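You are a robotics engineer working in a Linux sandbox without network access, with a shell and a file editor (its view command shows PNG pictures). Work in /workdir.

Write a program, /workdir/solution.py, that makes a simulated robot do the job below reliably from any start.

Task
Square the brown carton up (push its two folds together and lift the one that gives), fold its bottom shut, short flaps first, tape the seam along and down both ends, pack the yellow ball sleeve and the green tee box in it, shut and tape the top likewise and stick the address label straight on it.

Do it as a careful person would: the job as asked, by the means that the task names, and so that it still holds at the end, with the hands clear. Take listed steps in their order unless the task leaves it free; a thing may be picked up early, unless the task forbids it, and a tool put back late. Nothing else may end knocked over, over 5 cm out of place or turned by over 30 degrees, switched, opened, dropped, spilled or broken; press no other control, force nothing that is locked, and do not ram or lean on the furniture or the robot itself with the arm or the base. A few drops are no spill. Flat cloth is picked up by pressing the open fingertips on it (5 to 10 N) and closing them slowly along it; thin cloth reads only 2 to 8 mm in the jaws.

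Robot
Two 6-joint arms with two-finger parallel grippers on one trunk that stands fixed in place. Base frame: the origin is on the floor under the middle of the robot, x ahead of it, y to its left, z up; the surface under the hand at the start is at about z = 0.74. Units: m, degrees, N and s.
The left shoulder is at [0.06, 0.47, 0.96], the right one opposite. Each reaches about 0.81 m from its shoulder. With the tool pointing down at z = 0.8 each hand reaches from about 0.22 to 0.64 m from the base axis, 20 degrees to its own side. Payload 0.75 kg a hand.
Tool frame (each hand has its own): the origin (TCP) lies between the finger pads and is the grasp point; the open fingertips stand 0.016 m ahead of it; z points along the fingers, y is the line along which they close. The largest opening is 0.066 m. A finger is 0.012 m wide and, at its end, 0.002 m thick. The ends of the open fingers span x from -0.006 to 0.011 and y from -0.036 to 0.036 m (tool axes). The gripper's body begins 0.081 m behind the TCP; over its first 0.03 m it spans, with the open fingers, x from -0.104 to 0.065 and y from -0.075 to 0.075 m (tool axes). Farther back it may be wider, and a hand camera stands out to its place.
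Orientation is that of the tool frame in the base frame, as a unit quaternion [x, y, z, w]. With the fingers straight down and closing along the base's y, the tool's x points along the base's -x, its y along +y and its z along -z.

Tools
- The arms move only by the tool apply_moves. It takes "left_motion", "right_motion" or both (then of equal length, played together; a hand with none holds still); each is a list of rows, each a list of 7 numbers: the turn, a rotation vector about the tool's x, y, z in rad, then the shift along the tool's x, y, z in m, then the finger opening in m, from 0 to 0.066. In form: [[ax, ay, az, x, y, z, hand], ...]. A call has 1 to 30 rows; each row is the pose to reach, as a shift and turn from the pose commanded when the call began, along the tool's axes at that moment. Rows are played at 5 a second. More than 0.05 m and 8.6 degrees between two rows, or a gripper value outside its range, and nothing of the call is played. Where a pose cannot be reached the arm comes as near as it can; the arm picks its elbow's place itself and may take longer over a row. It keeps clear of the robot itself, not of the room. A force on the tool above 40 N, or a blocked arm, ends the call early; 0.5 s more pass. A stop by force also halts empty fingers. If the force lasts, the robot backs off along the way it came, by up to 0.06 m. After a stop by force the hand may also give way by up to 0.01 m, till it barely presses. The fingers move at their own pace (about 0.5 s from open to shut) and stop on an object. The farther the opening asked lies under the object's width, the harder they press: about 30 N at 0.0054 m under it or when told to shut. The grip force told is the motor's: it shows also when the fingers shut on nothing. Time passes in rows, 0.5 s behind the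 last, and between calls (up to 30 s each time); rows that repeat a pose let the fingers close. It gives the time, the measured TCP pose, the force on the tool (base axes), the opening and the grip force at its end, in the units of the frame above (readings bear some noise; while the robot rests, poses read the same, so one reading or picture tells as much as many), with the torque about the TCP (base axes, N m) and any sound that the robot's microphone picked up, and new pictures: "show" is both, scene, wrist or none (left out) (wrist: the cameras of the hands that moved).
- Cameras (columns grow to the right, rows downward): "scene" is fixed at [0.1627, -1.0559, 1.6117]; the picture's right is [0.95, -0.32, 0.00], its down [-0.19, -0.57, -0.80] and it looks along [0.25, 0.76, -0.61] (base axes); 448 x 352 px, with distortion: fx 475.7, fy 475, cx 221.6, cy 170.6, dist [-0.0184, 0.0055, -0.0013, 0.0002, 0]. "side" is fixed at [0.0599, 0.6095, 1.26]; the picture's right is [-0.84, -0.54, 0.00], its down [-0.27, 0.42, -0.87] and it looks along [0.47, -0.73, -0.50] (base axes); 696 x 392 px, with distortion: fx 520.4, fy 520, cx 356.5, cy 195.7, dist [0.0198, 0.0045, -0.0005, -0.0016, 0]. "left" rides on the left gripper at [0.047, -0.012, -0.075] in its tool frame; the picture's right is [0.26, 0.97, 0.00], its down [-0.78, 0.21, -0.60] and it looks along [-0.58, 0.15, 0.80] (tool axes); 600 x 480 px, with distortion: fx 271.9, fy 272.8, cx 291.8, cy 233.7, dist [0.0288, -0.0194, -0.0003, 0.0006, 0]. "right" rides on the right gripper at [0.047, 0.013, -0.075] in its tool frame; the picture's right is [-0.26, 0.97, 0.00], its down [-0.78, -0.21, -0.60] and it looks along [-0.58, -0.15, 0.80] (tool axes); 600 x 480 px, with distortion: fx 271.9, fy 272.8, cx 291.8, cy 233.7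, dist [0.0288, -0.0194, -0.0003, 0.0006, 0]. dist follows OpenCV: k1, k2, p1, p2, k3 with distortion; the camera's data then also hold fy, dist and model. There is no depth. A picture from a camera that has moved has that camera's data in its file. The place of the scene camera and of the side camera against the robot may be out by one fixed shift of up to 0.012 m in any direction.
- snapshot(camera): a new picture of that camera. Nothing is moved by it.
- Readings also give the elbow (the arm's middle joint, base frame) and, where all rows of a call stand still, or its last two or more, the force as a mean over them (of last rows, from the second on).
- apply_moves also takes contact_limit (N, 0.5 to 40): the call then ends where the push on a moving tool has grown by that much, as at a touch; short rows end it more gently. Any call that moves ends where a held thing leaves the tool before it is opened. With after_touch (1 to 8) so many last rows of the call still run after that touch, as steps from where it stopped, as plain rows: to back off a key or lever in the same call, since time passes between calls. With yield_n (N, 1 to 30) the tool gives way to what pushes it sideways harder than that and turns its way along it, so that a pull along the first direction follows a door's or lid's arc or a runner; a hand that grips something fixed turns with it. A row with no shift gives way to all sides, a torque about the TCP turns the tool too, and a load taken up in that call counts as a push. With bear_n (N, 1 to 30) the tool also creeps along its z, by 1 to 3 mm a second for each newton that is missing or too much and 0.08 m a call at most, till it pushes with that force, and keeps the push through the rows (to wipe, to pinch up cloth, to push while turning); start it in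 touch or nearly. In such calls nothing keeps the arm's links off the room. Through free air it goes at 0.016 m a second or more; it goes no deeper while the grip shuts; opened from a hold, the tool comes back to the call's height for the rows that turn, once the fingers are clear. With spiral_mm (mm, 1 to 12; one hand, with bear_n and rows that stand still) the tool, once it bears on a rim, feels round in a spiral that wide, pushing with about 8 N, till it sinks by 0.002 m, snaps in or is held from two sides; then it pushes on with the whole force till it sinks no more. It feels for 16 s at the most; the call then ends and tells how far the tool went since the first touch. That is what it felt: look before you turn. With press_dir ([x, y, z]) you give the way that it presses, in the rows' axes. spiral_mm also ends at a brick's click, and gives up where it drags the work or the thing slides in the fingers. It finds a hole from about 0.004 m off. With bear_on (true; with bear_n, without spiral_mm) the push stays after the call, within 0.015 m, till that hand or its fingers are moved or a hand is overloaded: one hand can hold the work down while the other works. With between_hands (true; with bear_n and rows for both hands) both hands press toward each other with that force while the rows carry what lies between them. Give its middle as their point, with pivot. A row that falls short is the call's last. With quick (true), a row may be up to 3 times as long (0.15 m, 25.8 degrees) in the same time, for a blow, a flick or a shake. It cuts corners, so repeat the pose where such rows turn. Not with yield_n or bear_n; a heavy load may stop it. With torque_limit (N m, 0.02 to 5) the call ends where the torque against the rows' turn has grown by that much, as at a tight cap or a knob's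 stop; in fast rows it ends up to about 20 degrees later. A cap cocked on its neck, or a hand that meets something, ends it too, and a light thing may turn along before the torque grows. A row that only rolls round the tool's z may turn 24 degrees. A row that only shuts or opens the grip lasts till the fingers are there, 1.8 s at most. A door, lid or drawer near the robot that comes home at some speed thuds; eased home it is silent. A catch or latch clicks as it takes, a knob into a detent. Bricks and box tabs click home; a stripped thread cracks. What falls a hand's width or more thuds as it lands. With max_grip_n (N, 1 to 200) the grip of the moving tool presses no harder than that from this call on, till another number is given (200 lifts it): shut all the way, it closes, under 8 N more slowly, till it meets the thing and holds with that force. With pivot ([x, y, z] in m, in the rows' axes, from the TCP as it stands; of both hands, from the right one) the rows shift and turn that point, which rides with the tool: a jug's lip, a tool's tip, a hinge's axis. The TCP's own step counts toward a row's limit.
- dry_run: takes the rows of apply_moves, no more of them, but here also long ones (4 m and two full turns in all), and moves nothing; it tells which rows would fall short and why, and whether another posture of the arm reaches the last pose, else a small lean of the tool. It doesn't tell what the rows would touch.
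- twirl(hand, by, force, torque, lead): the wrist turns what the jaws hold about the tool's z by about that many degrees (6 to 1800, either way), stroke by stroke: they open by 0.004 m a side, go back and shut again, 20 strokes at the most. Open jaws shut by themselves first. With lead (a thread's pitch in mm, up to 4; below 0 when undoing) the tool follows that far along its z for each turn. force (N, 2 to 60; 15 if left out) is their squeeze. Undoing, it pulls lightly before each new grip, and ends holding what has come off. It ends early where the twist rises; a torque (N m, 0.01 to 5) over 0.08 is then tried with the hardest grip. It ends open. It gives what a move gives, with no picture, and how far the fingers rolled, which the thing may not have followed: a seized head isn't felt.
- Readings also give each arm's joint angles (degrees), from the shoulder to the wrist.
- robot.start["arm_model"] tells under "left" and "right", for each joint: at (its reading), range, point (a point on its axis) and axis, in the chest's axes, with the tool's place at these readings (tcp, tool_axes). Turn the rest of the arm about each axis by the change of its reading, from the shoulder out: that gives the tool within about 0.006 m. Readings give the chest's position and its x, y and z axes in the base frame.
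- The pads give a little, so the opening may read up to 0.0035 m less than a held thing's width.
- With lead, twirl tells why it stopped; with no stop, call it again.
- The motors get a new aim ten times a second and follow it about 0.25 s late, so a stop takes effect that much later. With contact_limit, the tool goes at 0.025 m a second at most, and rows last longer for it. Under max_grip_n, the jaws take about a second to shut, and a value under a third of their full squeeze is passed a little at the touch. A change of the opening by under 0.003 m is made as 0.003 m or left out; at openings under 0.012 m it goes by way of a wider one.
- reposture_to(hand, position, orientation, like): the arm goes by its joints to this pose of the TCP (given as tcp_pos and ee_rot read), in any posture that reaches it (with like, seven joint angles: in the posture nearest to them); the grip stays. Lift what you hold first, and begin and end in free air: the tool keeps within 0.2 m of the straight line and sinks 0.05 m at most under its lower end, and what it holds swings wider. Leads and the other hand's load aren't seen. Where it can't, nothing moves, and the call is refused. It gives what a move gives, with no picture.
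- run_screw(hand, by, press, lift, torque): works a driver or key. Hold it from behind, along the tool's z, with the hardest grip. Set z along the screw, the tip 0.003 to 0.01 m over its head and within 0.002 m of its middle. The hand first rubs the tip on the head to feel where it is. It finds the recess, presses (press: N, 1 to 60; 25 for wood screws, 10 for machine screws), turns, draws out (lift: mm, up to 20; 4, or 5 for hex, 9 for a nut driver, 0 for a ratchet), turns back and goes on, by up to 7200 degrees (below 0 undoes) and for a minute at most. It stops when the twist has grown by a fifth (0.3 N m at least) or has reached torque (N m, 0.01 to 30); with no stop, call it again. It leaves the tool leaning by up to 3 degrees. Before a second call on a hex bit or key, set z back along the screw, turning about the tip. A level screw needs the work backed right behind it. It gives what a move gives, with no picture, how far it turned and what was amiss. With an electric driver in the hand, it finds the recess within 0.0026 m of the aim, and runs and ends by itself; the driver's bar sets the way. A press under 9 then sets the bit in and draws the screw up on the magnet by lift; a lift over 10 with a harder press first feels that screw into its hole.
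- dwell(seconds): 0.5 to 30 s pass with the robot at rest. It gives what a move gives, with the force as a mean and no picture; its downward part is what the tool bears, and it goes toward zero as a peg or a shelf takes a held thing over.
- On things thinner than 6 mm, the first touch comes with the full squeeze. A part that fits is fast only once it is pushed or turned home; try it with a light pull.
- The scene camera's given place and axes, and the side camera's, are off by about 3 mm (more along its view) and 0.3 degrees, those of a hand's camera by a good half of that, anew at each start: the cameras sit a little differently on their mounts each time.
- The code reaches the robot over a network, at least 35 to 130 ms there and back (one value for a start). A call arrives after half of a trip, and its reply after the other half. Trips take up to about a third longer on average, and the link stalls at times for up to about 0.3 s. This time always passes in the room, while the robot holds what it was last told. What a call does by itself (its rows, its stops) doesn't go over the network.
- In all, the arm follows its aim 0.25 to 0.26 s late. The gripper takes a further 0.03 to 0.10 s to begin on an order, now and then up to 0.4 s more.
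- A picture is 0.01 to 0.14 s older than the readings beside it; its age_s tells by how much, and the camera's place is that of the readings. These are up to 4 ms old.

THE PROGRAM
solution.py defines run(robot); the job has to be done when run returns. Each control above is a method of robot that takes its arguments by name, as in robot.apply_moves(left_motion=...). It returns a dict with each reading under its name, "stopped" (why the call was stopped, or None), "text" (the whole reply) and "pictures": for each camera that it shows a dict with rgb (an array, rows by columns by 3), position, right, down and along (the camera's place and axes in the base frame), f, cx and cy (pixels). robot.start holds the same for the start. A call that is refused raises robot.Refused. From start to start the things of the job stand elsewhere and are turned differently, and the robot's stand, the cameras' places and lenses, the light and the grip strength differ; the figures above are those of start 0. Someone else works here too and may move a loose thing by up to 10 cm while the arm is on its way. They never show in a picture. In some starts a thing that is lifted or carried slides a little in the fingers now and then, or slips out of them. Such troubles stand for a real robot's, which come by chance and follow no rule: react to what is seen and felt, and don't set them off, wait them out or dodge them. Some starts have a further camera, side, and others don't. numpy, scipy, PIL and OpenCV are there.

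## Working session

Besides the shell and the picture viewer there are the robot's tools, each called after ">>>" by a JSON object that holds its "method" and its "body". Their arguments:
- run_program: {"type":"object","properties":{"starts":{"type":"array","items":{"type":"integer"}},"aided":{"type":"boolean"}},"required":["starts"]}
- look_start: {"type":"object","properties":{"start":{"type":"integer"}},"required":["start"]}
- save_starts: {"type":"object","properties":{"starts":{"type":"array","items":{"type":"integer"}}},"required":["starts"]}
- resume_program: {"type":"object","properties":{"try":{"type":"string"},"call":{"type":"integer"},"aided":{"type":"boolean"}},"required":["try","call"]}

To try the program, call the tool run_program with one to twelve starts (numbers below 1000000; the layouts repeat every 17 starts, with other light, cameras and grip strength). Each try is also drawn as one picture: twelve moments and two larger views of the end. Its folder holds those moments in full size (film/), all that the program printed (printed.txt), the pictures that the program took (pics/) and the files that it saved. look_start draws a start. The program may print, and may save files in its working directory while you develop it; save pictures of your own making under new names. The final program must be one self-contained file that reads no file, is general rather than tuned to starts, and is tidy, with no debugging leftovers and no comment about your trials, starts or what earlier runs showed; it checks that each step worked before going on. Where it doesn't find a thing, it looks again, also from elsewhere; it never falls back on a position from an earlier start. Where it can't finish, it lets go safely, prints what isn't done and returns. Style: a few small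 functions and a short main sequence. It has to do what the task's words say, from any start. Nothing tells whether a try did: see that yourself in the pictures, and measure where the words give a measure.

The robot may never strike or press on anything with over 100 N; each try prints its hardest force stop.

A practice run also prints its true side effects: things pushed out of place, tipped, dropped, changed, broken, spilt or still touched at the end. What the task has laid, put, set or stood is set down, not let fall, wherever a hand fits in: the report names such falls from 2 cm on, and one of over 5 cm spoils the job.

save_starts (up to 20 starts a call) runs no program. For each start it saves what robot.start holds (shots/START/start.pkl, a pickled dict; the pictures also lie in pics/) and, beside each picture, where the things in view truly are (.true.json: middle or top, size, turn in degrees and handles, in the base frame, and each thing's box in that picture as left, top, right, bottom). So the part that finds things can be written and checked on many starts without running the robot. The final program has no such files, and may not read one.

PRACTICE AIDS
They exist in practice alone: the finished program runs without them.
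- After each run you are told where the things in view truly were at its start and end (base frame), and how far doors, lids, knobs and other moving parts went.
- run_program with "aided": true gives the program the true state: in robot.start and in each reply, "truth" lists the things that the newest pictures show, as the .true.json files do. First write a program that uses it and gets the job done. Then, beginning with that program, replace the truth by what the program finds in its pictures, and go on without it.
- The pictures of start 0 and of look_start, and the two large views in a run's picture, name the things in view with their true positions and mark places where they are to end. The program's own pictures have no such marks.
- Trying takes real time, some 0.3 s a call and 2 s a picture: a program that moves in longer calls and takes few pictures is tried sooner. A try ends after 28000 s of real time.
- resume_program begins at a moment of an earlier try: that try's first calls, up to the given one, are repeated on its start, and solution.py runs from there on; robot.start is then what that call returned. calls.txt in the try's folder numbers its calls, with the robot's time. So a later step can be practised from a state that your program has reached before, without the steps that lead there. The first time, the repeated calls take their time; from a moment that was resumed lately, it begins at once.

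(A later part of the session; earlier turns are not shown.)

View /workdir/v/m.png

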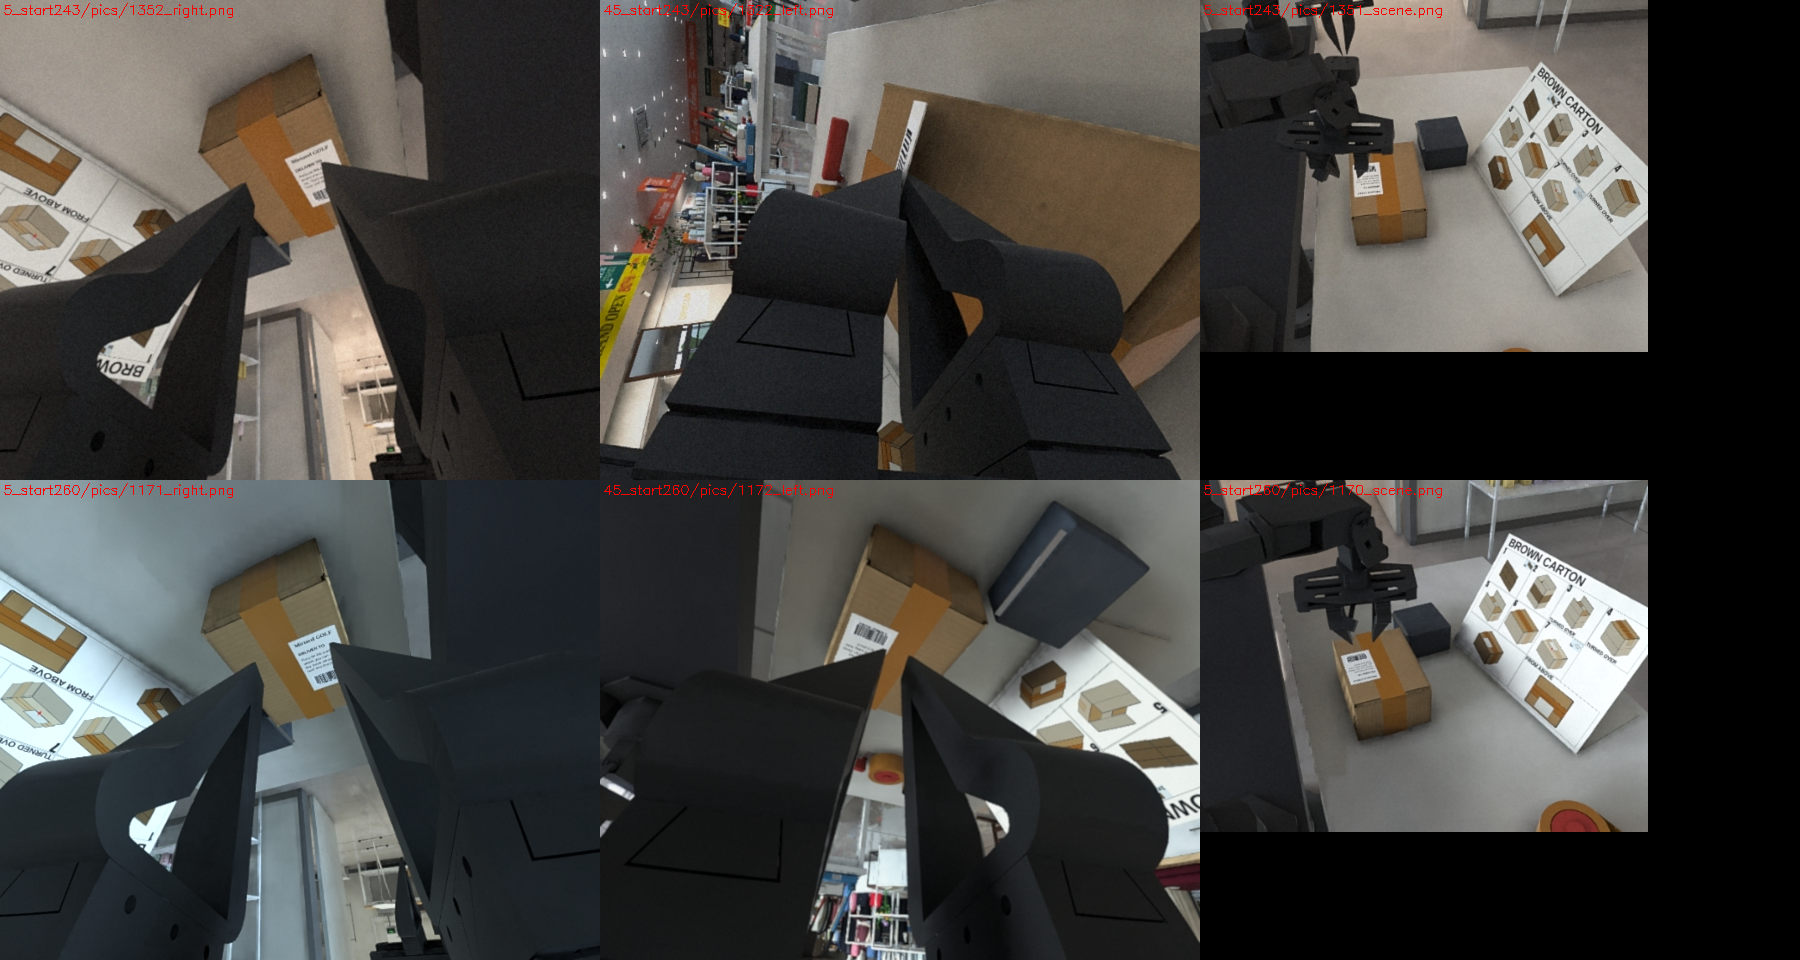

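>>> {"method": "run_program", "body": {"starts": [173,174,178,163,164,165,166,168,186,221,213,194]}}

```text
start 173: the program ran to its end; ended at 1515 s after 1186 calls; force stops 0; side effects: none; picture: runs/146_start173/film.png
truly, at the start (base frame, m): brown carton middle [0.513, -0.203, 0.742], turned -71.0 degrees; yellow ball sleeve middle [0.392, 0.049, 0.763], turned 103.0 degrees; brown carton inside top [0.471, -0.217, 0.818], turned -71.0 degrees; green tee box middle [0.508, 0.063, 0.755], turned 39.0 degrees; address label middle [0.613, 0.077, 0.815], turned -98.0 degrees; brown carton left bottom flap middle [0.423, -0.202, 0.748], turned to 0.0 degrees (shut 90.0, open 0.0); brown carton front bottom flap middle [0.429, -0.232, 0.742], turned to 0.0 degrees (shut 90.0, open 0.0); brown carton left wall middle [0.503, -0.174, 0.748], turned to 2.0 degrees (shut 90.0, open 0.0); brown carton back bottom flap middle [0.478, -0.373, 0.751], turned to 0.0 degrees (shut 90.0, open 0.0); brown carton left top flap middle [0.583, -0.146, 0.748], turned to 0.0 degrees (shut 90.0, open 0.0); brown carton right bottom flap middle [0.492, -0.401, 0.744], turned to -0.0 degrees (shut 90.0, open 0.0); brown carton back wall middle [0.562, -0.344, 0.751], turned to 178.0 degrees (shut 90.0, open 0.0); brown carton front top flap middle [0.597, -0.173, 0.742], turned to 0.0 degrees (shut 90.0, open 0.0); brown carton right wall middle [0.572, -0.373, 0.744], turned to 2.0 degrees (shut 90.0, open 0.0); brown carton back top flap middle [0.646, -0.315, 0.751], turned to 0.0 degrees (shut 90.0, open 0.0); brown carton right top flap middle [0.652, -0.345, 0.744], turned to -0.0 degrees (shut 90.0, open 0.0)
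truly, at the end (base frame, m): brown carton middle [0.49, -0.041, 0.792], turned -90.0 degrees; address label middle [0.373, -0.045, 0.845], turned -180.0 degrees; brown carton right top flap middle [0.413, -0.109, 0.839], turned to 90.0 degrees (shut 90.0, open 0.0); brown carton left top flap middle [0.413, 0.028, 0.838], turned to 91.1 degrees (shut 90.0, open 0.0); brown carton back top flap middle [0.374, -0.04, 0.843], turned to 90.3 degrees (shut 90.0, open 0.0); brown carton right wall middle [0.413, -0.147, 0.792], turned to 90.0 degrees (shut 90.0, open 0.0); brown carton left wall middle [0.413, 0.066, 0.792], turned to 90.0 degrees (shut 90.0, open 0.0); brown carton front top flap middle [0.451, -0.041, 0.843], turned to 90.3 degrees (shut 90.0, open 0.0); brown carton back wall middle [0.336, -0.041, 0.792], turned to 90.0 degrees (shut 90.0, open 0.0); brown carton back bottom flap middle [0.374, -0.04, 0.742], turned to 90.0 degrees (shut 90.0, open 0.0); brown carton front bottom flap middle [0.451, -0.041, 0.742], turned to 90.0 degrees (shut 90.0, open 0.0); label feeder middle [0.648, 0.072, 0.777], turned -98.0 degrees
truly, parts that move: brown carton left bottom flap turns from 90 (shut) to 0 (open) degrees: 0 at the start, -1.5 to 101 on the way, 89.7 at the end; brown carton front bottom flap turns from 90 (shut) to 0 (open) degrees: 0 at the start, -1.2 to 90.3 on the way, 90 at the end; brown carton left wall turns from 90 (shut) to 0 (open) degrees: 2 at the start, 2 to 134.5 on the way, 90 at the end; brown carton back bottom flap turns from 90 (shut) to 0 (open) degrees: 0 at the start, -2.8 to 90.3 on the way, 90 at the end; brown carton left top flap turns from 90 (shut) to 0 (open) degrees: 0 at the start, 0 to 172 on the way, 91.1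 at the end; brown carton right bottom flap turns from 90 (shut) to 0 (open) degrees: -0 at the start, -0.1 to 172 on the way, 89.7 at the end; brown carton back wall turns from 90 (shut) to 0 (open) degrees: 178 at the start, 45.5 to 178 on the way, 90 at the end; brown carton front top flap turns from 90 (shut) to 0 (open) degrees: 0 at the start, -5.7 to 90.3 on the way, 90.3 at the end

start 174: the program ran to its end; ended at 1498 s after 1127 calls; force stops 0; side effects: none; picture: runs/146_start174/film.png
truly, at the start (base frame, m): brown carton middle [0.461, -0.156, 0.742], turned -123.0 degrees; yellow ball sleeve middle [0.33, 0.104, 0.763], turned 106.0 degrees; brown carton inside top [0.424, -0.131, 0.818], turned -123.0 degrees; green tee box middle [0.466, 0.112, 0.755], turned 16.0 degrees; address label middle [0.589, 0.095, 0.815], turned -63.0 degrees; brown carton back bottom flap middle [0.305, -0.233, 0.751], turned to 0.0 degrees (shut 90.0, open 0.0); brown carton front bottom flap middle [0.387, -0.107, 0.742], turned to 0.0 degrees (shut 90.0, open 0.0); brown carton left bottom flap middle [0.406, -0.084, 0.748], turned to 0.0 degrees (shut 90.0, open 0.0); brown carton back wall middle [0.379, -0.281, 0.751], turned to 178.0 degrees (shut 90.0, open 0.0); brown carton left wall middle [0.477, -0.13, 0.748], turned to 2.0 degrees (shut 90.0, open 0.0); brown carton back top flap middle [0.453, -0.33, 0.751], turned to 0.0 degrees (shut 90.0, open 0.0); brown carton front top flap middle [0.535, -0.204, 0.742], turned to 0.0 degrees (shut 90.0, open 0.0); brown carton left top flap middle [0.548, -0.177, 0.748], turned to 0.0 degrees (shut 90.0, open 0.0)
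truly, at the end (base frame, m): brown carton middle [0.486, -0.041, 0.792], turned -88.0 degrees; address label middle [0.369, -0.048, 0.845], turned -178.0 degrees; brown carton right top flap middle [0.412, -0.112, 0.839], turned to 89.9 degrees (shut 90.0, open 0.0); brown carton left top flap middle [0.406, 0.025, 0.837], turned to 92.8 degrees (shut 90.0, open 0.0); brown carton back top flap middle [0.37, -0.045, 0.843], turned to 90.2 degrees (shut 90.0, open 0.0); brown carton right wall middle [0.413, -0.15, 0.792], turned to 90.0 degrees (shut 90.0, open 0.0); brown carton left wall middle [0.405, 0.063, 0.792], turned to 90.0 degrees (shut 90.0, open 0.0); brown carton front top flap middle [0.448, -0.042, 0.843], turned to 90.2 degrees (shut 90.0, open 0.0); brown carton back wall middle [0.332, -0.046, 0.792], turned to 90.0 degrees (shut 90.0, open 0.0); label feeder middle [0.621, 0.111, 0.777], turned -63.0 degrees
truly, parts that move: brown carton back bottom flap turns from 90 (shut) to 0 (open) degrees: 0 at the start, -3 to 90.3 on the way, 89.9 at the end; brown carton front bottom flap turns from 90 (shut) to 0 (open) degrees: 0 at the start, -1 to 90.3 on the way, 89.9 at the end; brown carton left bottom flap turns from 90 (shut) to 0 (open) degrees: 0 at the start, -4.3 to 97.8 on the way, 89.7 at the end; brown carton back wall turns from 90 (shut) to 0 (open) degrees: 178 at the start, 46.4 to 178 on the way, 90 at the end; brown carton left wall turns from 90 (shut) to 0 (open) degrees: 2 at the start, 2 to 133.6 on the way, 90 at the end; brown carton back top flap turns from 90 (shut) to 0 (open) degrees: 0 at the start, -3.4 to 90.3 on the way, 90.2 at the end; brown carton front top flap turns from 90 (shut) to 0 (open) degrees: 0 at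 the start, -5.5 to 90.3 on the way, 90.2 at the end; brown carton left top flap turns from 90 (shut) to 0 (open) degrees: 0 at the start, 0 to 172 on the way, 92.8 at the end

start 178: the program ran to its end; ended at 1744 s after 1331 calls; force stops 0; side effects: mail gun is still touched; picture: runs/146_start178/film.png
truly, at the start (base frame, m): brown carton middle [0.4, -0.174, 0.742], turned -71.0 degrees; yellow ball sleeve middle [0.339, 0.072, 0.763], turned 125.0 degrees; brown carton inside top [0.358, -0.188, 0.818], turned -71.0 degrees; green tee box middle [0.491, 0.137, 0.755], turned -112.0 degrees; address label middle [0.624, 0.046, 0.815], turned -103.0 degrees; brown carton left wall middle [0.39, -0.145, 0.748], turned to 2.0 degrees (shut 90.0, open 0.0); brown carton left top flap middle [0.47, -0.117, 0.748], turned to 0.0 degrees (shut 90.0, open 0.0); brown carton left bottom flap middle [0.31, -0.173, 0.748], turned to 0.0 degrees (shut 90.0, open 0.0); brown carton front bottom flap middle [0.316, -0.203, 0.742], turned to 0.0 degrees (shut 90.0, open 0.0); brown carton front top flap middle [0.484, -0.144, 0.742], turned to 0.0 degrees (shut 90.0, open 0.0); brown carton back bottom flap middle [0.365, -0.344, 0.751], turned to 0.0 degrees (shut 90.0, open 0.0); label feeder middle [0.659, 0.038, 0.777], turned -103.0 degrees; brown carton back wall middle [0.449, -0.315, 0.751], turned to 178.0 degrees (shut 90.0, open 0.0); brown carton right bottom flap middle [0.379, -0.371, 0.744], turned to -0.0 degrees (shut 90.0, open 0.0); brown carton right wall middle [0.459, -0.344, 0.744], turned to 2.0 degrees (shut 90.0, open 0.0); brown carton back top flap middle [0.533, -0.286, 0.751], turned to 0.0 degrees (shut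 90.0, open 0.0)
truly, at the end (base frame, m): brown carton middle [0.485, -0.04, 0.793], turned -90.0 degrees; address label middle [0.624, 0.046, 0.815], turned -103.0 degrees; brown carton left top flap middle [0.409, 0.03, 0.836], turned to 95.4 degrees (shut 90.0, open 0.0); brown carton left wall middle [0.409, 0.068, 0.792], turned to 90.0 degrees (shut 90.0, open 0.0); brown carton back top flap middle [0.37, -0.039, 0.843], turned to 90.1 degrees (shut 90.0, open 0.0); brown carton front top flap middle [0.447, -0.039, 0.843], turned to 90.1 degrees (shut 90.0, open 0.0); brown carton back wall middle [0.332, -0.039, 0.792], turned to 90.0 degrees (shut 90.0, open 0.0); brown carton right top flap middle [0.408, -0.108, 0.839], turned to 89.8 degrees (shut 90.0, open 0.0); brown carton right wall middle [0.408, -0.146, 0.792], turned to 90.0 degrees (shut 90.0, open 0.0); label feeder middle [0.659, 0.038, 0.777], turned -103.0 degrees; red tape gun middle [0.301, -0.243, 0.809], turned 8.0 degrees
truly, parts that move: brown carton left wall turns from 90 (shut) to 0 (open) degrees: 2 at the start, 2 to 135 on the way, 90 at the end; brown carton left top flap turns from 90 (shut) to 0 (open) degrees: 0 at the start, 0 to 172 on the way, 95.4 at the end; brown carton left bottom flap turns from 90 (shut) to 0 (open) degrees: 0 at the start, -1.5 to 98.6 on the way, 89.7 at the end; brown carton front bottom flap turns from 90 (shut) to 0 (open) degrees: 0 at the start, -1.8 to 90.3 on the way, 90 at the end; brown carton front top flap turns from 90 (shut) to 0 (open) degrees: 0 at the start, -5.4 to 90.3 on the way, 90.1 at the end; brown carton back bottom flap turns from 90 (shut) to 0 (open) degrees: 0 at the start, -2.3 to 90.3 on the way, 90 at the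 end; brown carton back wall turns from 90 (shut) to 0 (open) degrees: 178 at the start, 45 to 178 on the way, 90 at the end; brown carton right bottom flap turns from 90 (shut) to 0 (open) degrees: -0 at the start, -1.6 to 172 on the way, 89.9 at the end
Beginning a step anew, as a move ended early (stopped in row 5 (left hand): the held thing left the tool; the commanded pose is now the measured one).
Beginning a step anew, as a move ended early (stopped in row 8 (left hand): the held thing left the tool; the commanded pose is now the measured one).
Beginning a step anew, as a move ended early (stopped in row 4 (right hand): the held thing left the tool; the commanded pose is now the measured one).
Beginning a step anew, as the right hand found nothing to press on.
Beginning a step anew, as a move ended early (stopped in row 3 (right hand): the held thing left the tool; the commanded pose is now the measured one).
Stopped: the tape gun is lost. Not done: tape its top, stick the label on.

start 163: the program ran to its end; ended at 1507 s after 1150 calls; force stops 0; side effects: none; picture: runs/146_start163/film.png
truly, at the start (base frame, m): brown carton middle [0.44, -0.148, 0.742], turned -81.0 degrees; yellow ball sleeve middle [0.368, 0.134, 0.763], turned 90.0 degrees; brown carton inside top [0.396, -0.155, 0.818], turned -81.0 degrees; green tee box middle [0.479, 0.145, 0.755], turned 175.0 degrees; address label middle [0.586, 0.138, 0.815], turned -73.0 degrees; brown carton left bottom flap middle [0.352, -0.131, 0.748], turned to 0.0 degrees (shut 90.0, open 0.0); brown carton front bottom flap middle [0.353, -0.162, 0.742], turned to 0.0 degrees (shut 90.0, open 0.0); brown carton left wall middle [0.436, -0.118, 0.748], turned to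 2.0 degrees (shut 90.0, open 0.0); brown carton back bottom flap middle [0.376, -0.31, 0.751], turned to 0.0 degrees (shut 90.0, open 0.0); brown carton right bottom flap middle [0.384, -0.339, 0.744], turned to -0.0 degrees (shut 90.0, open 0.0); brown carton back wall middle [0.463, -0.296, 0.751], turned to 178.0 degrees (shut 90.0, open 0.0); label feeder middle [0.62, 0.148, 0.777], turned -73.0 degrees; brown carton left top flap middle [0.52, -0.105, 0.748], turned to 0.0 degrees (shut 90.0, open 0.0); brown carton front top flap middle [0.528, -0.134, 0.742], turned to 0.0 degrees (shut 90.0, open 0.0); brown carton right wall middle [0.468, -0.326, 0.744], turned to 2.0 degrees (shut 90.0, open 0.0); brown carton back top flap middle [0.551, -0.282, 0.751], turned to 0.0 degrees (shut 90.0, open 0.0)
truly, at the end (base frame, m): brown carton middle [0.486, -0.037, 0.792], turned -88.0 degrees; address label middle [0.373, -0.044, 0.845], turned -176.0 degrees; brown carton left top flap middle [0.407, 0.029, 0.837], turned to 92.8 degrees (shut 90.0, open 0.0); brown carton right top flap middle [0.412, -0.108, 0.839], turned to 90.0 degrees (shut 90.0, open 0.0); brown carton back top flap middle [0.371, -0.041, 0.843], turned to 90.3 degrees (shut 90.0, open 0.0); brown carton left wall middle [0.405, 0.067, 0.792], turned to 90.0 degrees (shut 90.0, open 0.0); brown carton right wall middle [0.414, -0.146, 0.792], turned to 90.0 degrees (shut 90.0, open 0.0); brown carton front top flap middle [0.448, -0.038, 0.843], turned to 90.2 degrees (shut 90.0, open 0.0); brown carton back wall middle [0.333, -0.042, 0.792], turned to 90.0 degrees (shut 90.0, open 0.0); brown carton back bottom flap middle [0.371, -0.041, 0.742], turned to 90.0 degrees (shut 90.0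, open 0.0); label feeder middle [0.62, 0.148, 0.777], turned -73.0 degrees
truly, parts that move: brown carton left bottom flap turns from 90 (shut) to 0 (open) degrees: 0 at the start, -4.3 to 98.7 on the way, 89.7 at the end; brown carton front bottom flap turns from 90 (shut) to 0 (open) degrees: 0 at the start, -1.3 to 90.3 on the way, 90 at the end; brown carton left wall turns from 90 (shut) to 0 (open) degrees: 2 at the start, 2 to 134.5 on the way, 90 at the end; brown carton back bottom flap turns from 90 (shut) to 0 (open) degrees: 0 at the start, -2.3 to 90.3 on the way, 90 at the end; brown carton right bottom flap turns from 90 (shut) to 0 (open) degrees: -0 at the start, -0.1 to 172 on the way, 89.7 at the end; brown carton back wall turns from 90 (shut) to 0 (open) degrees: 178 at the start, 45.5 to 178 on the way, 90 at the end; brown carton left top flap turns from 90 (shut) to 0 (open) degrees: 0 at the start, 0 to 172 on the way, 92.8 at the end; brown carton front top flap turns from 90 (shut) to 0 (open) degrees: 0 at the start, -5.5 to 90.3 on the way, 90.2 at the end
Beginning a step anew, as a move ended early (stopped in row 4 (right hand): the held thing left the tool; the commanded pose is now the measured one).

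start 164: the program ran to its end; ended at 1460 s after 1147 calls; force stops 0; side effects: none; picture: runs/146_start164/film.png
truly, at the start (base frame, m): brown carton middle [0.453, -0.085, 0.742], turned -107.0 degrees; yellow ball sleeve middle [0.318, 0.071, 0.763], turned 82.0 degrees; brown carton inside top [0.41, -0.072, 0.818], turned -107.0 degrees; green tee box middle [0.419, 0.137, 0.755], turned -20.0 degrees; address label middle [0.529, 0.152, 0.815], turned -100.0 degrees; brown carton back wall middle [0.409, -0.228, 0.751], turned to 178.0 degrees (shut 90.0, open 0.0); brown carton right wall middle [0.4, -0.257, 0.744], turned to 2.0 degrees (shut 90.0, open 0.0); brown carton back bottom flap middle [0.324, -0.202, 0.751], turned to 0.0 degrees (shut 90.0, open 0.0); brown carton right bottom flap middle [0.319, -0.232, 0.744], turned to -0.0 degrees (shut 90.0, open 0.0); brown carton back top flap middle [0.494, -0.254, 0.751], turned to 0.0 degrees (shut 90.0, open 0.0); brown carton right top flap middle [0.481, -0.282, 0.744], turned to -0.0 degrees (shut 90.0, open 0.0); label feeder middle [0.564, 0.146, 0.777], turned -100.0 degrees; brown carton front bottom flap middle [0.368, -0.059, 0.742], turned to 0.0 degrees (shut 90.0, open 0.0); brown carton left wall middle [0.461, -0.056, 0.748], turned to 2.0 degrees (shut 90.0, open 0.0); brown carton left bottom flap middle [0.38, -0.031, 0.748], turned to 0.0 degrees (shut 90.0, open 0.0); brown carton front top flap middle [0.537, -0.111, 0.742], turned to 0.0 degrees (shut 90.0, open 0.0)
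truly, at the end (base frame, m): brown carton middle [0.459, -0.036, 0.792], turned -90.0 degrees; address label middle [0.343, -0.04, 0.845], turned -179.0 degrees; brown carton right top flap middle [0.382, -0.105, 0.839], turned to 90.0 degrees (shut 90.0, open 0.0); brown carton left top flap middle [0.382, 0.033, 0.837], turned to 92.7 degrees (shut 90.0, open 0.0); brown carton back top flap middle [0.343, -0.036, 0.843], turned to 90.3 degrees (shut 90.0, open 0.0); brown carton right wall middle [0.382, -0.143, 0.792], turned to 90.1 degrees (shut 90.0, open 0.0); brown carton left wall middle [0.382, 0.071, 0.792], turned to 90.1 degrees (shut 90.0, open 0.0); brown carton front top flap middle [0.421, -0.036, 0.843], turned to 90.3 degrees (shut 90.0, open 0.0); brown carton back wall middle [0.305, -0.036, 0.792], turned to 89.9 degrees (shut 90.0, open 0.0); label feeder middle [0.564, 0.146, 0.777], turned -100.0 degrees; red tape gun middle [0.503, -0.497, 0.769], turned 20.0 degrees
truly, parts that move: brown carton back wall turns from 90 (shut) to 0 (open) degrees: 178 at the start, 46.3 to 178 on the way, 89.9 at the end; brown carton right wall turns from 90 (shut) to 0 (open) degrees: 2 at the start, 2 to 133.7 on the way, 90.1 at the end; brown carton back bottom flap turns from 90 (shut) to 0 (open) degrees: 0 at the start, -1.9 to 90.3 on the way, 89.9 at the end; brown carton right bottom flap turns from 90 (shut) to 0 (open) degrees: -0 at the start, -0 to 172 on the way, 89.8 at the end; brown carton back top flap turns from 90 (shut) to 0 (open) degrees: 0 at the start, -2.1 to 90.3 on the way, 90.3 at the end; brown carton right top flap turns from 90 (shut) to 0 (open) degrees: -0 at the start, -0.1 to 97.3 on the way, 90 at the end; brown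 carton front bottom flap turns from 90 (shut) to 0 (open) degrees: 0 at the start, -0.5 to 90.3 on the way, 89.9 at the end; brown carton left wall turns from 90 (shut) to 0 (open) degrees: 2 at the start, 2 to 133.7 on the way, 90.1 at the end
Beginning a step anew, as a move ended early (stopped in row 1 (right hand): the held thing left the tool; the commanded pose is now the measured one).

start 165: the program ran to its end; ended at 1701 s after 1338 calls; force stops 0; side effects: none; picture: runs/146_start165/film.png
truly, at the start (base frame, m): brown carton middle [0.48, -0.175, 0.742], turned -90.0 degrees; yellow ball sleeve middle [0.369, 0.038, 0.763], turned -115.0 degrees; brown carton inside top [0.435, -0.175, 0.818], turned -90.0 degrees; green tee box middle [0.491, 0.074, 0.755], turned -166.0 degrees; address label middle [0.601, 0.08, 0.815], turned -90.0 degrees; brown carton left bottom flap middle [0.395, -0.145, 0.748], turned to 0.0 degrees (shut 90.0, open 0.0); brown carton front bottom flap middle [0.391, -0.175, 0.742], turned to 0.0 degrees (shut 90.0, open 0.0); brown carton left wall middle [0.48, -0.145, 0.748], turned to 2.0 degrees (shut 90.0, open 0.0); brown carton back bottom flap middle [0.391, -0.325, 0.751], turned to 0.0 degrees (shut 90.0, open 0.0); brown carton back wall middle [0.48, -0.325, 0.751], turned to 178.0 degrees (shut 90.0, open 0.0); brown carton right bottom flap middle [0.395, -0.355, 0.744], turned to -0.0 degrees (shut 90.0, open 0.0); brown carton right wall middle [0.48, -0.355, 0.744], turned to 2.0 degrees (shut 90.0, open 0.0); brown carton left top flap middle [0.565, -0.145, 0.748], turned to 0.0 degrees (shut 90.0, open 0.0); brown carton front top flap middle [0.569, -0.175, 0.742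], turned to 0.0 degrees (shut 90.0, open 0.0); brown carton back top flap middle [0.569, -0.325, 0.751], turned to 0.0 degrees (shut 90.0, open 0.0); brown carton right top flap middle [0.565, -0.355, 0.744], turned to -0.0 degrees (shut 90.0, open 0.0)
truly, at the end (base frame, m): brown carton middle [0.489, -0.036, 0.792], turned -88.0 degrees; address label middle [0.373, -0.044, 0.845], turned -177.0 degrees; brown carton right top flap middle [0.414, -0.107, 0.839], turned to 90.0 degrees (shut 90.0, open 0.0); brown carton left top flap middle [0.41, 0.031, 0.836], turned to 95.4 degrees (shut 90.0, open 0.0); brown carton back top flap middle [0.373, -0.039, 0.843], turned to 90.3 degrees (shut 90.0, open 0.0); brown carton right wall middle [0.415, -0.145, 0.792], turned to 90.0 degrees (shut 90.0, open 0.0); brown carton left wall middle [0.408, 0.069, 0.792], turned to 90.0 degrees (shut 90.0, open 0.0); brown carton front top flap middle [0.45, -0.037, 0.843], turned to 90.2 degrees (shut 90.0, open 0.0); brown carton back wall middle [0.335, -0.04, 0.792], turned to 90.0 degrees (shut 90.0, open 0.0); brown carton back bottom flap middle [0.373, -0.039, 0.742], turned to 90.0 degrees (shut 90.0, open 0.0); label feeder middle [0.636, 0.08, 0.777], turned -90.0 degrees
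truly, parts that move: brown carton left bottom flap turns from 90 (shut) to 0 (open) degrees: 0 at the start, -4.5 to 100.1 on the way, 89.7 at the end; brown carton front bottom flap turns from 90 (shut) to 0 (open) degrees: 0 at the start, 0 to 90.3 on the way, 90 at the end; brown carton left wall turns from 90 (shut) to 0 (open) degrees: 2 at the start, 2 to 134.5 on the way, 90 at the end; brown carton back bottom flap turns from 90 (shut) to 0 (open) degrees: 0 at the start, -2.6 to 90.3 on the way, 90 at the end; brown carton back wall turns from 90 (shut) to 0 (open) degrees: 178 at the start, 45.5 to 178 on the way, 90 at the end; brown carton right bottom flap turns from 90 (shut) to 0 (open) degrees: -0 at the start, -0.1 to 172 on the way, 89.7 at the end; brown carton right wall turns from 90 (shut) to 0 (open) degrees: 2 at the start, 2 to 134.5 on the way, 90 at the end; brown carton left top flap turns from 90 (shut) to 0 (open) degrees: 0 at the start, 0 to 172 on the way, 95.4 at the end
Beginning a step anew, as a move ended early (stopped in row 6 (right hand): the held thing left the tool; the commanded pose is now the measured one).
Beginning a step anew, as a move ended early (stopped in row 8 (right hand): the held thing left the tool; the commanded pose is now the measured one).
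Beginning a step anew, as a move ended early (stopped in row 6 (right hand): the held thing left the tool; the commanded pose is now the measured one).
Beginning a step anew, as a move ended early (stopped in row 8 (right hand): the held thing left the tool; the commanded pose is now the measured one).

start 166: the program ran to its end; ended at 1687 s after 1359 calls; force stops 0; side effects: none; picture: runs/146_start166/film.png
truly, at the start (base frame, m): yellow ball sleeve middle [0.494, 0.112, 0.763], turned -171.0 degrees; brown carton inside top [0.435, -0.225, 0.818], turned -90.0 degrees; green tee box middle [0.455, -0.009, 0.755], turned 73.0 degrees; address label middle [0.601, 0.03, 0.815], turned -90.0 degrees; brown carton back bottom flap middle [0.391, -0.375, 0.751], turned to 0.0 degrees (shut 90.0, open 0.0); brown carton front bottom flap middle [0.391, -0.225, 0.742], turned to 0.0 degrees (shut 90.0, open 0.0); brown carton back wall middle [0.48, -0.375, 0.751], turned to 178.0 degrees (shut 90.0, open 0.0); brown carton right bottom flap middle [0.395, -0.405, 0.744], turned to -0.0 degrees (shut 90.0, open 0.0); brown carton left bottom flap middle [0.395, -0.195, 0.748], turned to 0.0 degrees (shut 90.0, open 0.0); brown carton right wall middle [0.48, -0.405, 0.744], turned to 2.0 degrees (shut 90.0, open 0.0); brown carton left wall middle [0.48, -0.195, 0.748], turned to 2.0 degrees (shut 90.0, open 0.0); brown carton back top flap middle [0.569, -0.375, 0.751], turned to 0.0 degrees (shut 90.0, open 0.0); brown carton right top flap middle [0.565, -0.405, 0.744], turned to -0.0 degrees (shut 90.0, open 0.0); brown carton front top flap middle [0.569, -0.225, 0.742], turned to 0.0 degrees (shut 90.0, open 0.0); brown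 carton left top flap middle [0.565, -0.195, 0.748], turned to 0.0 degrees (shut 90.0, open 0.0); red tape gun middle [0.524, -0.626, 0.769], turned 10.0 degrees
truly, at the end (base frame, m): brown carton middle [0.483, -0.029, 0.792], turned -86.0 degrees; address label middle [0.367, -0.04, 0.845], turned -176.0 degrees; brown carton right top flap middle [0.411, -0.103, 0.839], turned to 90.0 degrees (shut 90.0, open 0.0); brown carton left top flap middle [0.401, 0.034, 0.835], turned to 96.2 degrees (shut 90.0, open 0.0); brown carton back top flap middle [0.367, -0.038, 0.843], turned to 90.3 degrees (shut 90.0, open 0.0); brown carton left wall middle [0.398, 0.072, 0.792], turned to 89.8 degrees (shut 90.0, open 0.0); brown carton right wall middle [0.413, -0.141, 0.792], turned to 89.8 degrees (shut 90.0, open 0.0); brown carton front top flap middle [0.445, -0.032, 0.843], turned to 90.2 degrees (shut 90.0, open 0.0); brown carton back wall middle [0.329, -0.04, 0.792], turned to 90.2 degrees (shut 90.0, open 0.0); label feeder middle [0.636, 0.03, 0.777], turned -90.0 degrees
truly, parts that move: brown carton back bottom flap turns from 90 (shut) to 0 (open) degrees: 0 at the start, -1.8 to 90.3 on the way, 90 at the end; brown carton front bottom flap turns from 90 (shut) to 0 (open) degrees: 0 at the start, -1 to 90.3 on the way, 89.9 at the end; brown carton back wall turns from 90 (shut) to 0 (open) degrees: 178 at the start, 45.2 to 178 on the way, 90.2 at the end; brown carton right bottom flap turns from 90 (shut) to 0 (open) degrees: -0 at the start, -0 to 172 on the way, 89.7 at the end; brown carton left bottom flap turns from 90 (shut) to 0 (open) degrees: 0 at the start, -4.7 to 98.8 on the way, 89.7 at the end; brown carton right wall turns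 from 90 (shut) to 0 (open) degrees: 2 at the start, 2 to 134.8 on the way, 89.8 at the end; brown carton left wall turns from 90 (shut) to 0 (open) degrees: 2 at the start, 2 to 134.8 on the way, 89.8 at the end; brown carton back top flap turns from 90 (shut) to 0 (open) degrees: 0 at the start, -2 to 90.3 on the way, 90.3 at the end
Beginning a step anew, as a move ended early (stopped in row 8 (right hand): the held thing left the tool; the commanded pose is now the measured one).
Beginning a step anew, as a move ended early (stopped in row 30 (right hand): the held thing left the tool; the commanded pose is now the measured one).
Beginning a step anew, as a move ended early (stopped in row 12 (right hand): the held thing left the tool; the commanded pose is now the measured one).

start 168: the program ran to its end; ended at 1458 s after 1161 calls; force stops 0; side effects: none; picture: runs/146_start168/film.png
truly, at the start (base frame, m): brown carton middle [0.524, -0.236, 0.742], turned -68.0 degrees; yellow ball sleeve middle [0.484, 0.138, 0.763], turned -47.0 degrees; brown carton inside top [0.483, -0.253, 0.818], turned -68.0 degrees; green tee box middle [0.446, -0.011, 0.755], turned 65.0 degrees; address label middle [0.628, 0.06, 0.815], turned -93.0 degrees; brown carton left bottom flap middle [0.434, -0.24, 0.748], turned to 0.0 degrees (shut 90.0, open 0.0); brown carton front bottom flap middle [0.442, -0.27, 0.742], turned to 0.0 degrees (shut 90.0, open 0.0); brown carton back bottom flap middle [0.499, -0.408, 0.751], turned to 0.0 degrees (shut 90.0, open 0.0); brown carton left wall middle [0.512, -0.208, 0.748], turned to 2.0 degrees (shut 90.0, open 0.0); brown carton right bottom flap middle [0.514, -0.435, 0.744], turned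 to -0.0 degrees (shut 90.0, open 0.0); brown carton back wall middle [0.581, -0.374, 0.751], turned to 178.0 degrees (shut 90.0, open 0.0); brown carton right wall middle [0.593, -0.402, 0.744], turned to 2.0 degrees (shut 90.0, open 0.0); brown carton left top flap middle [0.591, -0.176, 0.748], turned to 0.0 degrees (shut 90.0, open 0.0); brown carton front top flap middle [0.606, -0.202, 0.742], turned to 0.0 degrees (shut 90.0, open 0.0); brown carton back top flap middle [0.663, -0.341, 0.751], turned to 0.0 degrees (shut 90.0, open 0.0); brown carton right top flap middle [0.671, -0.37, 0.744], turned to -0.0 degrees (shut 90.0, open 0.0)
truly, at the end (base frame, m): brown carton middle [0.52, -0.036, 0.792], turned -89.0 degrees; address label middle [0.404, -0.042, 0.845], turned -177.0 degrees; brown carton left top flap middle [0.442, 0.031, 0.838], turned to 91.3 degrees (shut 90.0, open 0.0); brown carton right top flap middle [0.444, -0.107, 0.839], turned to 90.0 degrees (shut 90.0, open 0.0); brown carton back top flap middle [0.404, -0.039, 0.843], turned to 90.3 degrees (shut 90.0, open 0.0); brown carton left wall middle [0.441, 0.069, 0.792], turned to 89.7 degrees (shut 90.0, open 0.0); brown carton right wall middle [0.445, -0.145, 0.792], turned to 89.7 degrees (shut 90.0, open 0.0); brown carton front top flap middle [0.481, -0.037, 0.843], turned to 90.2 degrees (shut 90.0, open 0.0); brown carton back wall middle [0.366, -0.04, 0.792], turned to 90.3 degrees (shut 90.0, open 0.0); brown carton back bottom flap middle [0.404, -0.039, 0.742], turned to 90.0 degrees (shut 90.0, open 0.0); label feeder middle [0.664, 0.058, 0.777], turned -93.0 degrees
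truly, parts that move: brown carton left bottom flap turns from 90 (shut) to 0 (open) degrees: 0 at the start, -4.9 to 99.6 on the way, 89.7 at the end; brown carton front bottom flap turns from 90 (shut) to 0 (open) degrees: 0 at the start, -0.3 to 90.3 on the way, 89.7 at the end; brown carton back bottom flap turns from 90 (shut) to 0 (open) degrees: 0 at the start, -2.3 to 90.3 on the way, 90 at the end; brown carton left wall turns from 90 (shut) to 0 (open) degrees: 2 at the start, 2 to 134.1 on the way, 89.7 at the end; brown carton right bottom flap turns from 90 (shut) to 0 (open) degrees: -0 at the start, -0 to 172 on the way, 89.7 at the end; brown carton back wall turns from 90 (shut) to 0 (open) degrees: 178 at the start, 45.9 to 178 on the way, 90.3 at the end; brown carton right wall turns from 90 (shut) to 0 (open) degrees: 2 at the start, 2 to 134.1 on the way, 89.7 at the end; brown carton left top flap turns from 90 (shut) to 0 (open) degrees: 0 at the start, 0 to 172 on the way, 91.3 at the end

start 186: the program ran to its end; ended at 294 s after 226 calls; force stops 0; side effects: none; picture: runs/146_start186/film.png
truly, at the start (base frame, m): brown carton middle [0.383, -0.335, 0.742], turned -61.0 degrees; yellow ball sleeve middle [0.389, 0.079, 0.763], turned -120.0 degrees; brown carton inside top [0.344, -0.357, 0.818], turned -61.0 degrees; green tee box middle [0.513, -0.139, 0.755], turned 81.0 degrees; address label middle [0.604, -0.099, 0.815], turned -81.0 degrees; brown carton back bottom flap middle [0.378, -0.509, 0.751], turned to 0.0 degrees (shut 90.0, open 0.0); brown carton right bottom flap middle [0.396, -0.534, 0.744], turned to -0.0 degrees (shut 90.0, open 0.0); brown carton back wall middle [0.456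, -0.466, 0.751], turned to 178.0 degrees (shut 90.0, open 0.0); brown carton front bottom flap middle [0.306, -0.378, 0.742], turned to 0.0 degrees (shut 90.0, open 0.0); brown carton right wall middle [0.47, -0.493, 0.744], turned to 2.0 degrees (shut 90.0, open 0.0); brown carton left bottom flap middle [0.294, -0.35, 0.748], turned to 0.0 degrees (shut 90.0, open 0.0); brown carton left wall middle [0.369, -0.309, 0.748], turned to 2.0 degrees (shut 90.0, open 0.0); brown carton back top flap middle [0.534, -0.423, 0.751], turned to 0.0 degrees (shut 90.0, open 0.0); brown carton front top flap middle [0.461, -0.292, 0.742], turned to 0.0 degrees (shut 90.0, open 0.0); brown carton left top flap middle [0.443, -0.268, 0.748], turned to 0.0 degrees (shut 90.0, open 0.0); red tape gun middle [0.474, -0.674, 0.769], turned -13.0 degrees
truly, at the end (base frame, m): brown carton middle [0.383, -0.335, 0.742], turned -61.0 degrees; yellow ball sleeve middle [0.545, 0.248, 0.763], turned 0.0 degrees; brown carton inside top [0.344, -0.357, 0.818], turned -61.0 degrees; green tee box middle [0.54, -0.065, 0.755], turned 81.0 degrees; address label middle [0.604, -0.099, 0.815], turned -81.0 degrees; brown carton left top flap middle [0.443, -0.268, 0.748], turned to 0.0 degrees (shut 90.0, open 0.0); brown carton left wall middle [0.369, -0.309, 0.748], turned to 2.0 degrees (shut 90.0, open 0.0); brown carton front top flap middle [0.461, -0.292, 0.742], turned to 0.0 degrees (shut 90.0, open 0.0); brown carton left bottom flap middle [0.294, -0.35, 0.748], turned to 0.0 degrees (shut 90.0, open 0.0); brown carton back bottom flap middle [0.378, -0.509, 0.751], turned to 0.0 degrees (shut 90.0, open 0.0); brown carton right bottom flap middle [0.396, -0.534, 0.744],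 turned to -0.0 degrees (shut 90.0, open 0.0); label feeder middle [0.639, -0.094, 0.777], turned -81.0 degrees; red tape gun middle [0.474, -0.674, 0.769], turned -13.0 degrees; brown carton front bottom flap middle [0.306, -0.378, 0.742], turned to 0.0 degrees (shut 90.0, open 0.0); brown carton back wall middle [0.456, -0.466, 0.751], turned to 178.0 degrees (shut 90.0, open 0.0); brown carton right wall middle [0.47, -0.493, 0.744], turned to 2.0 degrees (shut 90.0, open 0.0)
truly, parts that move: brown carton back bottom flap turns from 90 (shut) to 0 (open) degrees: 0 at the start, 0 to 0 on the way, 0 at the end; brown carton right bottom flap turns from 90 (shut) to 0 (open) degrees: -0 at the start, -0 to -0 on the way, -0 at the end; brown carton back wall turns from 90 (shut) to 0 (open) degrees: 178 at the start, 178 to 178 on the way, 178 at the end; brown carton front bottom flap turns from 90 (shut) to 0 (open) degrees: 0 at the start, 0 to 0 on the way, 0 at the end; brown carton right wall turns from 90 (shut) to 0 (open) degrees: 2 at the start, 2 to 2 on the way, 2 at the end; brown carton left bottom flap turns from 90 (shut) to 0 (open) degrees: 0 at the start, 0 to 0 on the way, 0 at the end; brown carton left wall turns from 90 (shut) to 0 (open) degrees: 2 at the start, 2 to 2 on the way, 2 at the end; brown carton back top flap turns from 90 (shut) to 0 (open) degrees: 0 at the start, 0 to 0 on the way, 0 at the end
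Beginning a step anew, as the right hand missed its hold.
Beginning a step anew, as the left hand has no room for its work.
Beginning a step anew, as the left hand has no room for its work.
Beginning a step anew, as the left hand has no room for its work.
Beginning a step anew, as the left hand has no room for its work.
Beginning a step anew, as the left hand has no room for its work.
Stopped: the left hand has no room for its work. Not done: clear the bench, square the carton, stand it up, shut its bottom, tape its bottom, turn it over, pack it, shut its top, tape its top, stick the label on.

start 221: the program ran to its end; ended at 1419 s after 1145 calls; force stops 0; side effects: none; picture: runs/146_start221/film.png
truly, at the start (base frame, m): brown carton middle [0.458, -0.162, 0.742], turned -77.0 degrees; yellow ball sleeve middle [0.391, 0.181, 0.763], turned 102.0 degrees; brown carton inside top [0.414, -0.171, 0.818], turned -77.0 degrees; green tee box middle [0.393, 0.055, 0.755], turned 9.0 degrees; address label middle [0.525, 0.099, 0.815], turned -116.0 degrees; brown carton back bottom flap middle [0.404, -0.327, 0.751], turned to 0.0 degrees (shut 90.0, open 0.0); brown carton back wall middle [0.491, -0.308, 0.751], turned to 178.0 degrees (shut 90.0, open 0.0); brown carton right bottom flap middle [0.415, -0.356, 0.744], turned to -0.0 degrees (shut 90.0, open 0.0); brown carton right wall middle [0.497, -0.337, 0.744], turned to 2.0 degrees (shut 90.0, open 0.0); brown carton front bottom flap middle [0.371, -0.181, 0.742], turned to 0.0 degrees (shut 90.0, open 0.0); brown carton left bottom flap middle [0.368, -0.151, 0.748], turned to 0.0 degrees (shut 90.0, open 0.0); brown carton back top flap middle [0.577, -0.288, 0.751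], turned to 0.0 degrees (shut 90.0, open 0.0); brown carton left wall middle [0.451, -0.132, 0.748], turned to 2.0 degrees (shut 90.0, open 0.0); brown carton front top flap middle [0.544, -0.142, 0.742], turned to 0.0 degrees (shut 90.0, open 0.0); brown carton left top flap middle [0.534, -0.113, 0.748], turned to 0.0 degrees (shut 90.0, open 0.0); red tape gun middle [0.528, -0.494, 0.769], turned 0.0 degrees
truly, at the end (base frame, m): brown carton middle [0.473, -0.058, 0.792], turned -89.0 degrees; address label middle [0.356, -0.07, 0.845], turned -178.0 degrees; brown carton left top flap middle [0.394, 0.008, 0.839], turned to 90.8 degrees (shut 90.0, open 0.0); brown carton right top flap middle [0.398, -0.129, 0.839], turned to 90.0 degrees (shut 90.0, open 0.0); brown carton back top flap middle [0.357, -0.061, 0.843], turned to 90.3 degrees (shut 90.0, open 0.0); brown carton right wall middle [0.398, -0.167, 0.792], turned to 90.0 degrees (shut 90.0, open 0.0); brown carton left wall middle [0.393, 0.047, 0.792], turned to 90.0 degrees (shut 90.0, open 0.0); brown carton front top flap middle [0.435, -0.059, 0.843], turned to 90.3 degrees (shut 90.0, open 0.0); brown carton back wall middle [0.319, -0.062, 0.792], turned to 90.0 degrees (shut 90.0, open 0.0); label feeder middle [0.556, 0.084, 0.777], turned -116.0 degrees; brown carton back bottom flap middle [0.357, -0.061, 0.742], turned to 90.0 degrees (shut 90.0, open 0.0); brown carton front bottom flap middle [0.435, -0.059, 0.742], turned to 90.0 degrees (shut 90.0, open 0.0); red tape gun middle [0.531, -0.492, 0.769], turned -1.0 degrees
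truly, parts that move: brown carton back bottom flap turns from 90 (shut) to 0 (open) degrees: 0 at the start, -11.3 to 90.3 on the way, 90 at the end; brown carton back wall turns from 90 (shut) to 0 (open) degrees: 178 at the start, 46.1 to 178 on the way, 90 at the end; brown carton right bottom flap turns from 90 (shut) to 0 (open) degrees: -0 at the start, -0.1 to 172 on the way, 89.9 at the end; brown carton right wall turns from 90 (shut) to 0 (open) degrees: 2 at the start, 2 to 133.9 on the way, 90 at the end; brown carton front bottom flap turns from 90 (shut) to 0 (open) degrees: 0 at the start, -1.9 to 90.3 on the way, 90 at the end; brown carton left bottom flap turns from 90 (shut) to 0 (open) degrees: 0 at the start, -3.9 to 100.3 on the way, 89.7 at the end; brown carton back top flap turns from 90 (shut) to 0 (open) degrees: 0 at the start, -2.5 to 90.3 on the way, 90.3 at the end; brown carton left wall turns from 90 (shut) to 0 (open) degrees: 2 at the start, 2 to 133.9 on the way, 90 at the end

start 213: the program ran to its end; ended at 1493 s after 1149 calls; force stops 0; side effects: none; picture: runs/146_start213/film.png
truly, at the start (base frame, m): brown carton middle [0.431, -0.163, 0.742], turned -44.0 degrees; yellow ball sleeve middle [0.385, 0.072, 0.763], turned 43.0 degrees; brown carton inside top [0.4, -0.196, 0.818], turned -44.0 degrees; green tee box middle [0.45, 0.198, 0.755], turned -152.0 degrees; address label middle [0.536, 0.065, 0.815], turned -113.0 degrees; brown carton left bottom flap middle [0.35, -0.204, 0.748], turned to 0.0 degrees (shut 90.0, open 0.0); brown carton left wall middle [0.409, -0.143, 0.748], turned to 2.0 degrees (shut 90.0, open 0.0); brown carton front bottom flap middle [0.369, -0.228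, 0.742], turned to 0.0 degrees (shut 90.0, open 0.0); brown carton left top flap middle [0.467, -0.081, 0.748], turned to 0.0 degrees (shut 90.0, open 0.0); brown carton front top flap middle [0.492, -0.099, 0.742], turned to 0.0 degrees (shut 90.0, open 0.0); brown carton back bottom flap middle [0.478, -0.331, 0.751], turned to 0.0 degrees (shut 90.0, open 0.0); brown carton back wall middle [0.539, -0.267, 0.751], turned to 178.0 degrees (shut 90.0, open 0.0); label feeder middle [0.568, 0.051, 0.777], turned -113.0 degrees; brown carton right bottom flap middle [0.503, -0.349, 0.744], turned to -0.0 degrees (shut 90.0, open 0.0); brown carton back top flap middle [0.6, -0.202, 0.751], turned to 0.0 degrees (shut 90.0, open 0.0)
truly, at the end (base frame, m): brown carton middle [0.456, -0.053, 0.792], turned -92.0 degrees; address label middle [0.34, -0.052, 0.845], turned 178.0 degrees; brown carton right top flap middle [0.377, -0.118, 0.839], turned to 89.8 degrees (shut 90.0, open 0.0); brown carton left top flap middle [0.382, 0.019, 0.837], turned to 92.5 degrees (shut 90.0, open 0.0); brown carton back top flap middle [0.341, -0.047, 0.843], turned to 90.1 degrees (shut 90.0, open 0.0); brown carton right wall middle [0.375, -0.156, 0.792], turned to 90.1 degrees (shut 90.0, open 0.0); brown carton left wall middle [0.384, 0.057, 0.792], turned to 90.1 degrees (shut 90.0, open 0.0); brown carton front top flap middle [0.418, -0.051, 0.843], turned to 90.1 degrees (shut 90.0, open 0.0); brown carton back wall middle [0.303, -0.046, 0.792], turned to 89.9 degrees (shut 90.0, open 0.0); label feeder middle [0.568, 0.051, 0.777], turned -113.0 degrees; red tape gun middle [0.468, -0.501, 0.769], turned 18.0 degrees
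truly, parts that move: brown carton left bottom flap turns from 90 (shut) to 0 (open) degrees: 0 at the start, -5.2 to 98.1 on the way, 89.7 at the end; brown carton left wall turns from 90 (shut) to 0 (open) degrees: 2 at the start, 2 to 135 on the way, 90.1 at the end; brown carton front bottom flap turns from 90 (shut) to 0 (open) degrees: 0 at the start, -1.3 to 90.3 on the way, 89.9 at the end; brown carton left top flap turns from 90 (shut) to 0 (open) degrees: 0 at the start, 0 to 172 on the way, 92.5 at the end; brown carton front top flap turns from 90 (shut) to 0 (open) degrees: 0 at the start, -5.8 to 90.3 on the way, 90.1 at the end; brown carton back bottom flap turns from 90 (shut) to 0 (open) degrees: 0 at the start, -2.6 to 90.3 on the way, 89.9 at the end; brown carton back wall turns from 90 (shut) to 0 (open) degrees: 178 at the start, 45 to 178 on the way, 89.9 at the end; brown carton right bottom flap turns from 90 (shut) to 0 (open) degrees: -0 at the start, -0.1 to 172 on the way, 89.7 at the end

start 194: the program ran to its end; ended at 1382 s after 1091 calls; force stops 0; side effects: none; picture: runs/146_start194/film.png
truly, at the start (base frame, m): brown carton middle [0.456, -0.105, 0.742], turned -114.0 degrees; yellow ball sleeve middle [0.322, 0.142, 0.763], turned 96.0 degrees; brown carton inside top [0.415, -0.087, 0.818], turned -114.0 degrees; green tee box middle [0.432, 0.183, 0.755], turned 52.0 degrees; address label middle [0.567, 0.15, 0.815], turned -108.0 degrees; brown carton back wall middle [0.396, -0.242, 0.751], turned to 178.0 degrees (shut 90.0, open 0.0); brown carton back bottom flap middle [0.314, -0.207, 0.751], turned to 0.0 degrees (shut 90.0, open 0.0); brown carton right wall middle [0.383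, -0.27, 0.744], turned to 2.0 degrees (shut 90.0, open 0.0); brown carton right bottom flap middle [0.306, -0.236, 0.744], turned to -0.0 degrees (shut 90.0, open 0.0); brown carton front bottom flap middle [0.375, -0.069, 0.742], turned to 0.0 degrees (shut 90.0, open 0.0); brown carton back top flap middle [0.477, -0.278, 0.751], turned to 0.0 degrees (shut 90.0, open 0.0); brown carton left wall middle [0.468, -0.078, 0.748], turned to 2.0 degrees (shut 90.0, open 0.0); brown carton left bottom flap middle [0.39, -0.043, 0.748], turned to 0.0 degrees (shut 90.0, open 0.0); brown carton right top flap middle [0.461, -0.304, 0.744], turned to -0.0 degrees (shut 90.0, open 0.0); brown carton front top flap middle [0.537, -0.141, 0.742], turned to 0.0 degrees (shut 90.0, open 0.0); brown carton left top flap middle [0.546, -0.112, 0.748], turned to 0.0 degrees (shut 90.0, open 0.0)
truly, at the end (base frame, m): brown carton middle [0.487, -0.035, 0.792], turned -90.0 degrees; address label middle [0.372, -0.036, 0.845], turned -178.0 degrees; brown carton left top flap middle [0.41, 0.034, 0.838], turned to 91.0 degrees (shut 90.0, open 0.0); brown carton right top flap middle [0.411, -0.103, 0.839], turned to 90.0 degrees (shut 90.0, open 0.0); brown carton back top flap middle [0.372, -0.035, 0.843], turned to 90.3 degrees (shut 90.0, open 0.0); brown carton left wall middle [0.41, 0.072, 0.792], turned to 90.0 degrees (shut 90.0, open 0.0); brown carton right wall middle [0.411, -0.141, 0.792], turned to 90.0 degrees (shut 90.0, open 0.0); brown carton front top flap middle [0.449, -0.035, 0.843], turned to 90.3 degrees (shut 90.0, open 0.0); brown carton back wall middle [0.334, -0.035, 0.792], turned to 90.0 degrees (shut 90.0, open 0.0); brown carton back bottom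 flap middle [0.372, -0.035, 0.742], turned to 90.0 degrees (shut 90.0, open 0.0); brown carton front bottom flap middle [0.449, -0.035, 0.742], turned to 90.0 degrees (shut 90.0, open 0.0); label feeder middle [0.6, 0.138, 0.777], turned -108.0 degrees; red tape gun middle [0.489, -0.465, 0.769], turned 25.0 degrees
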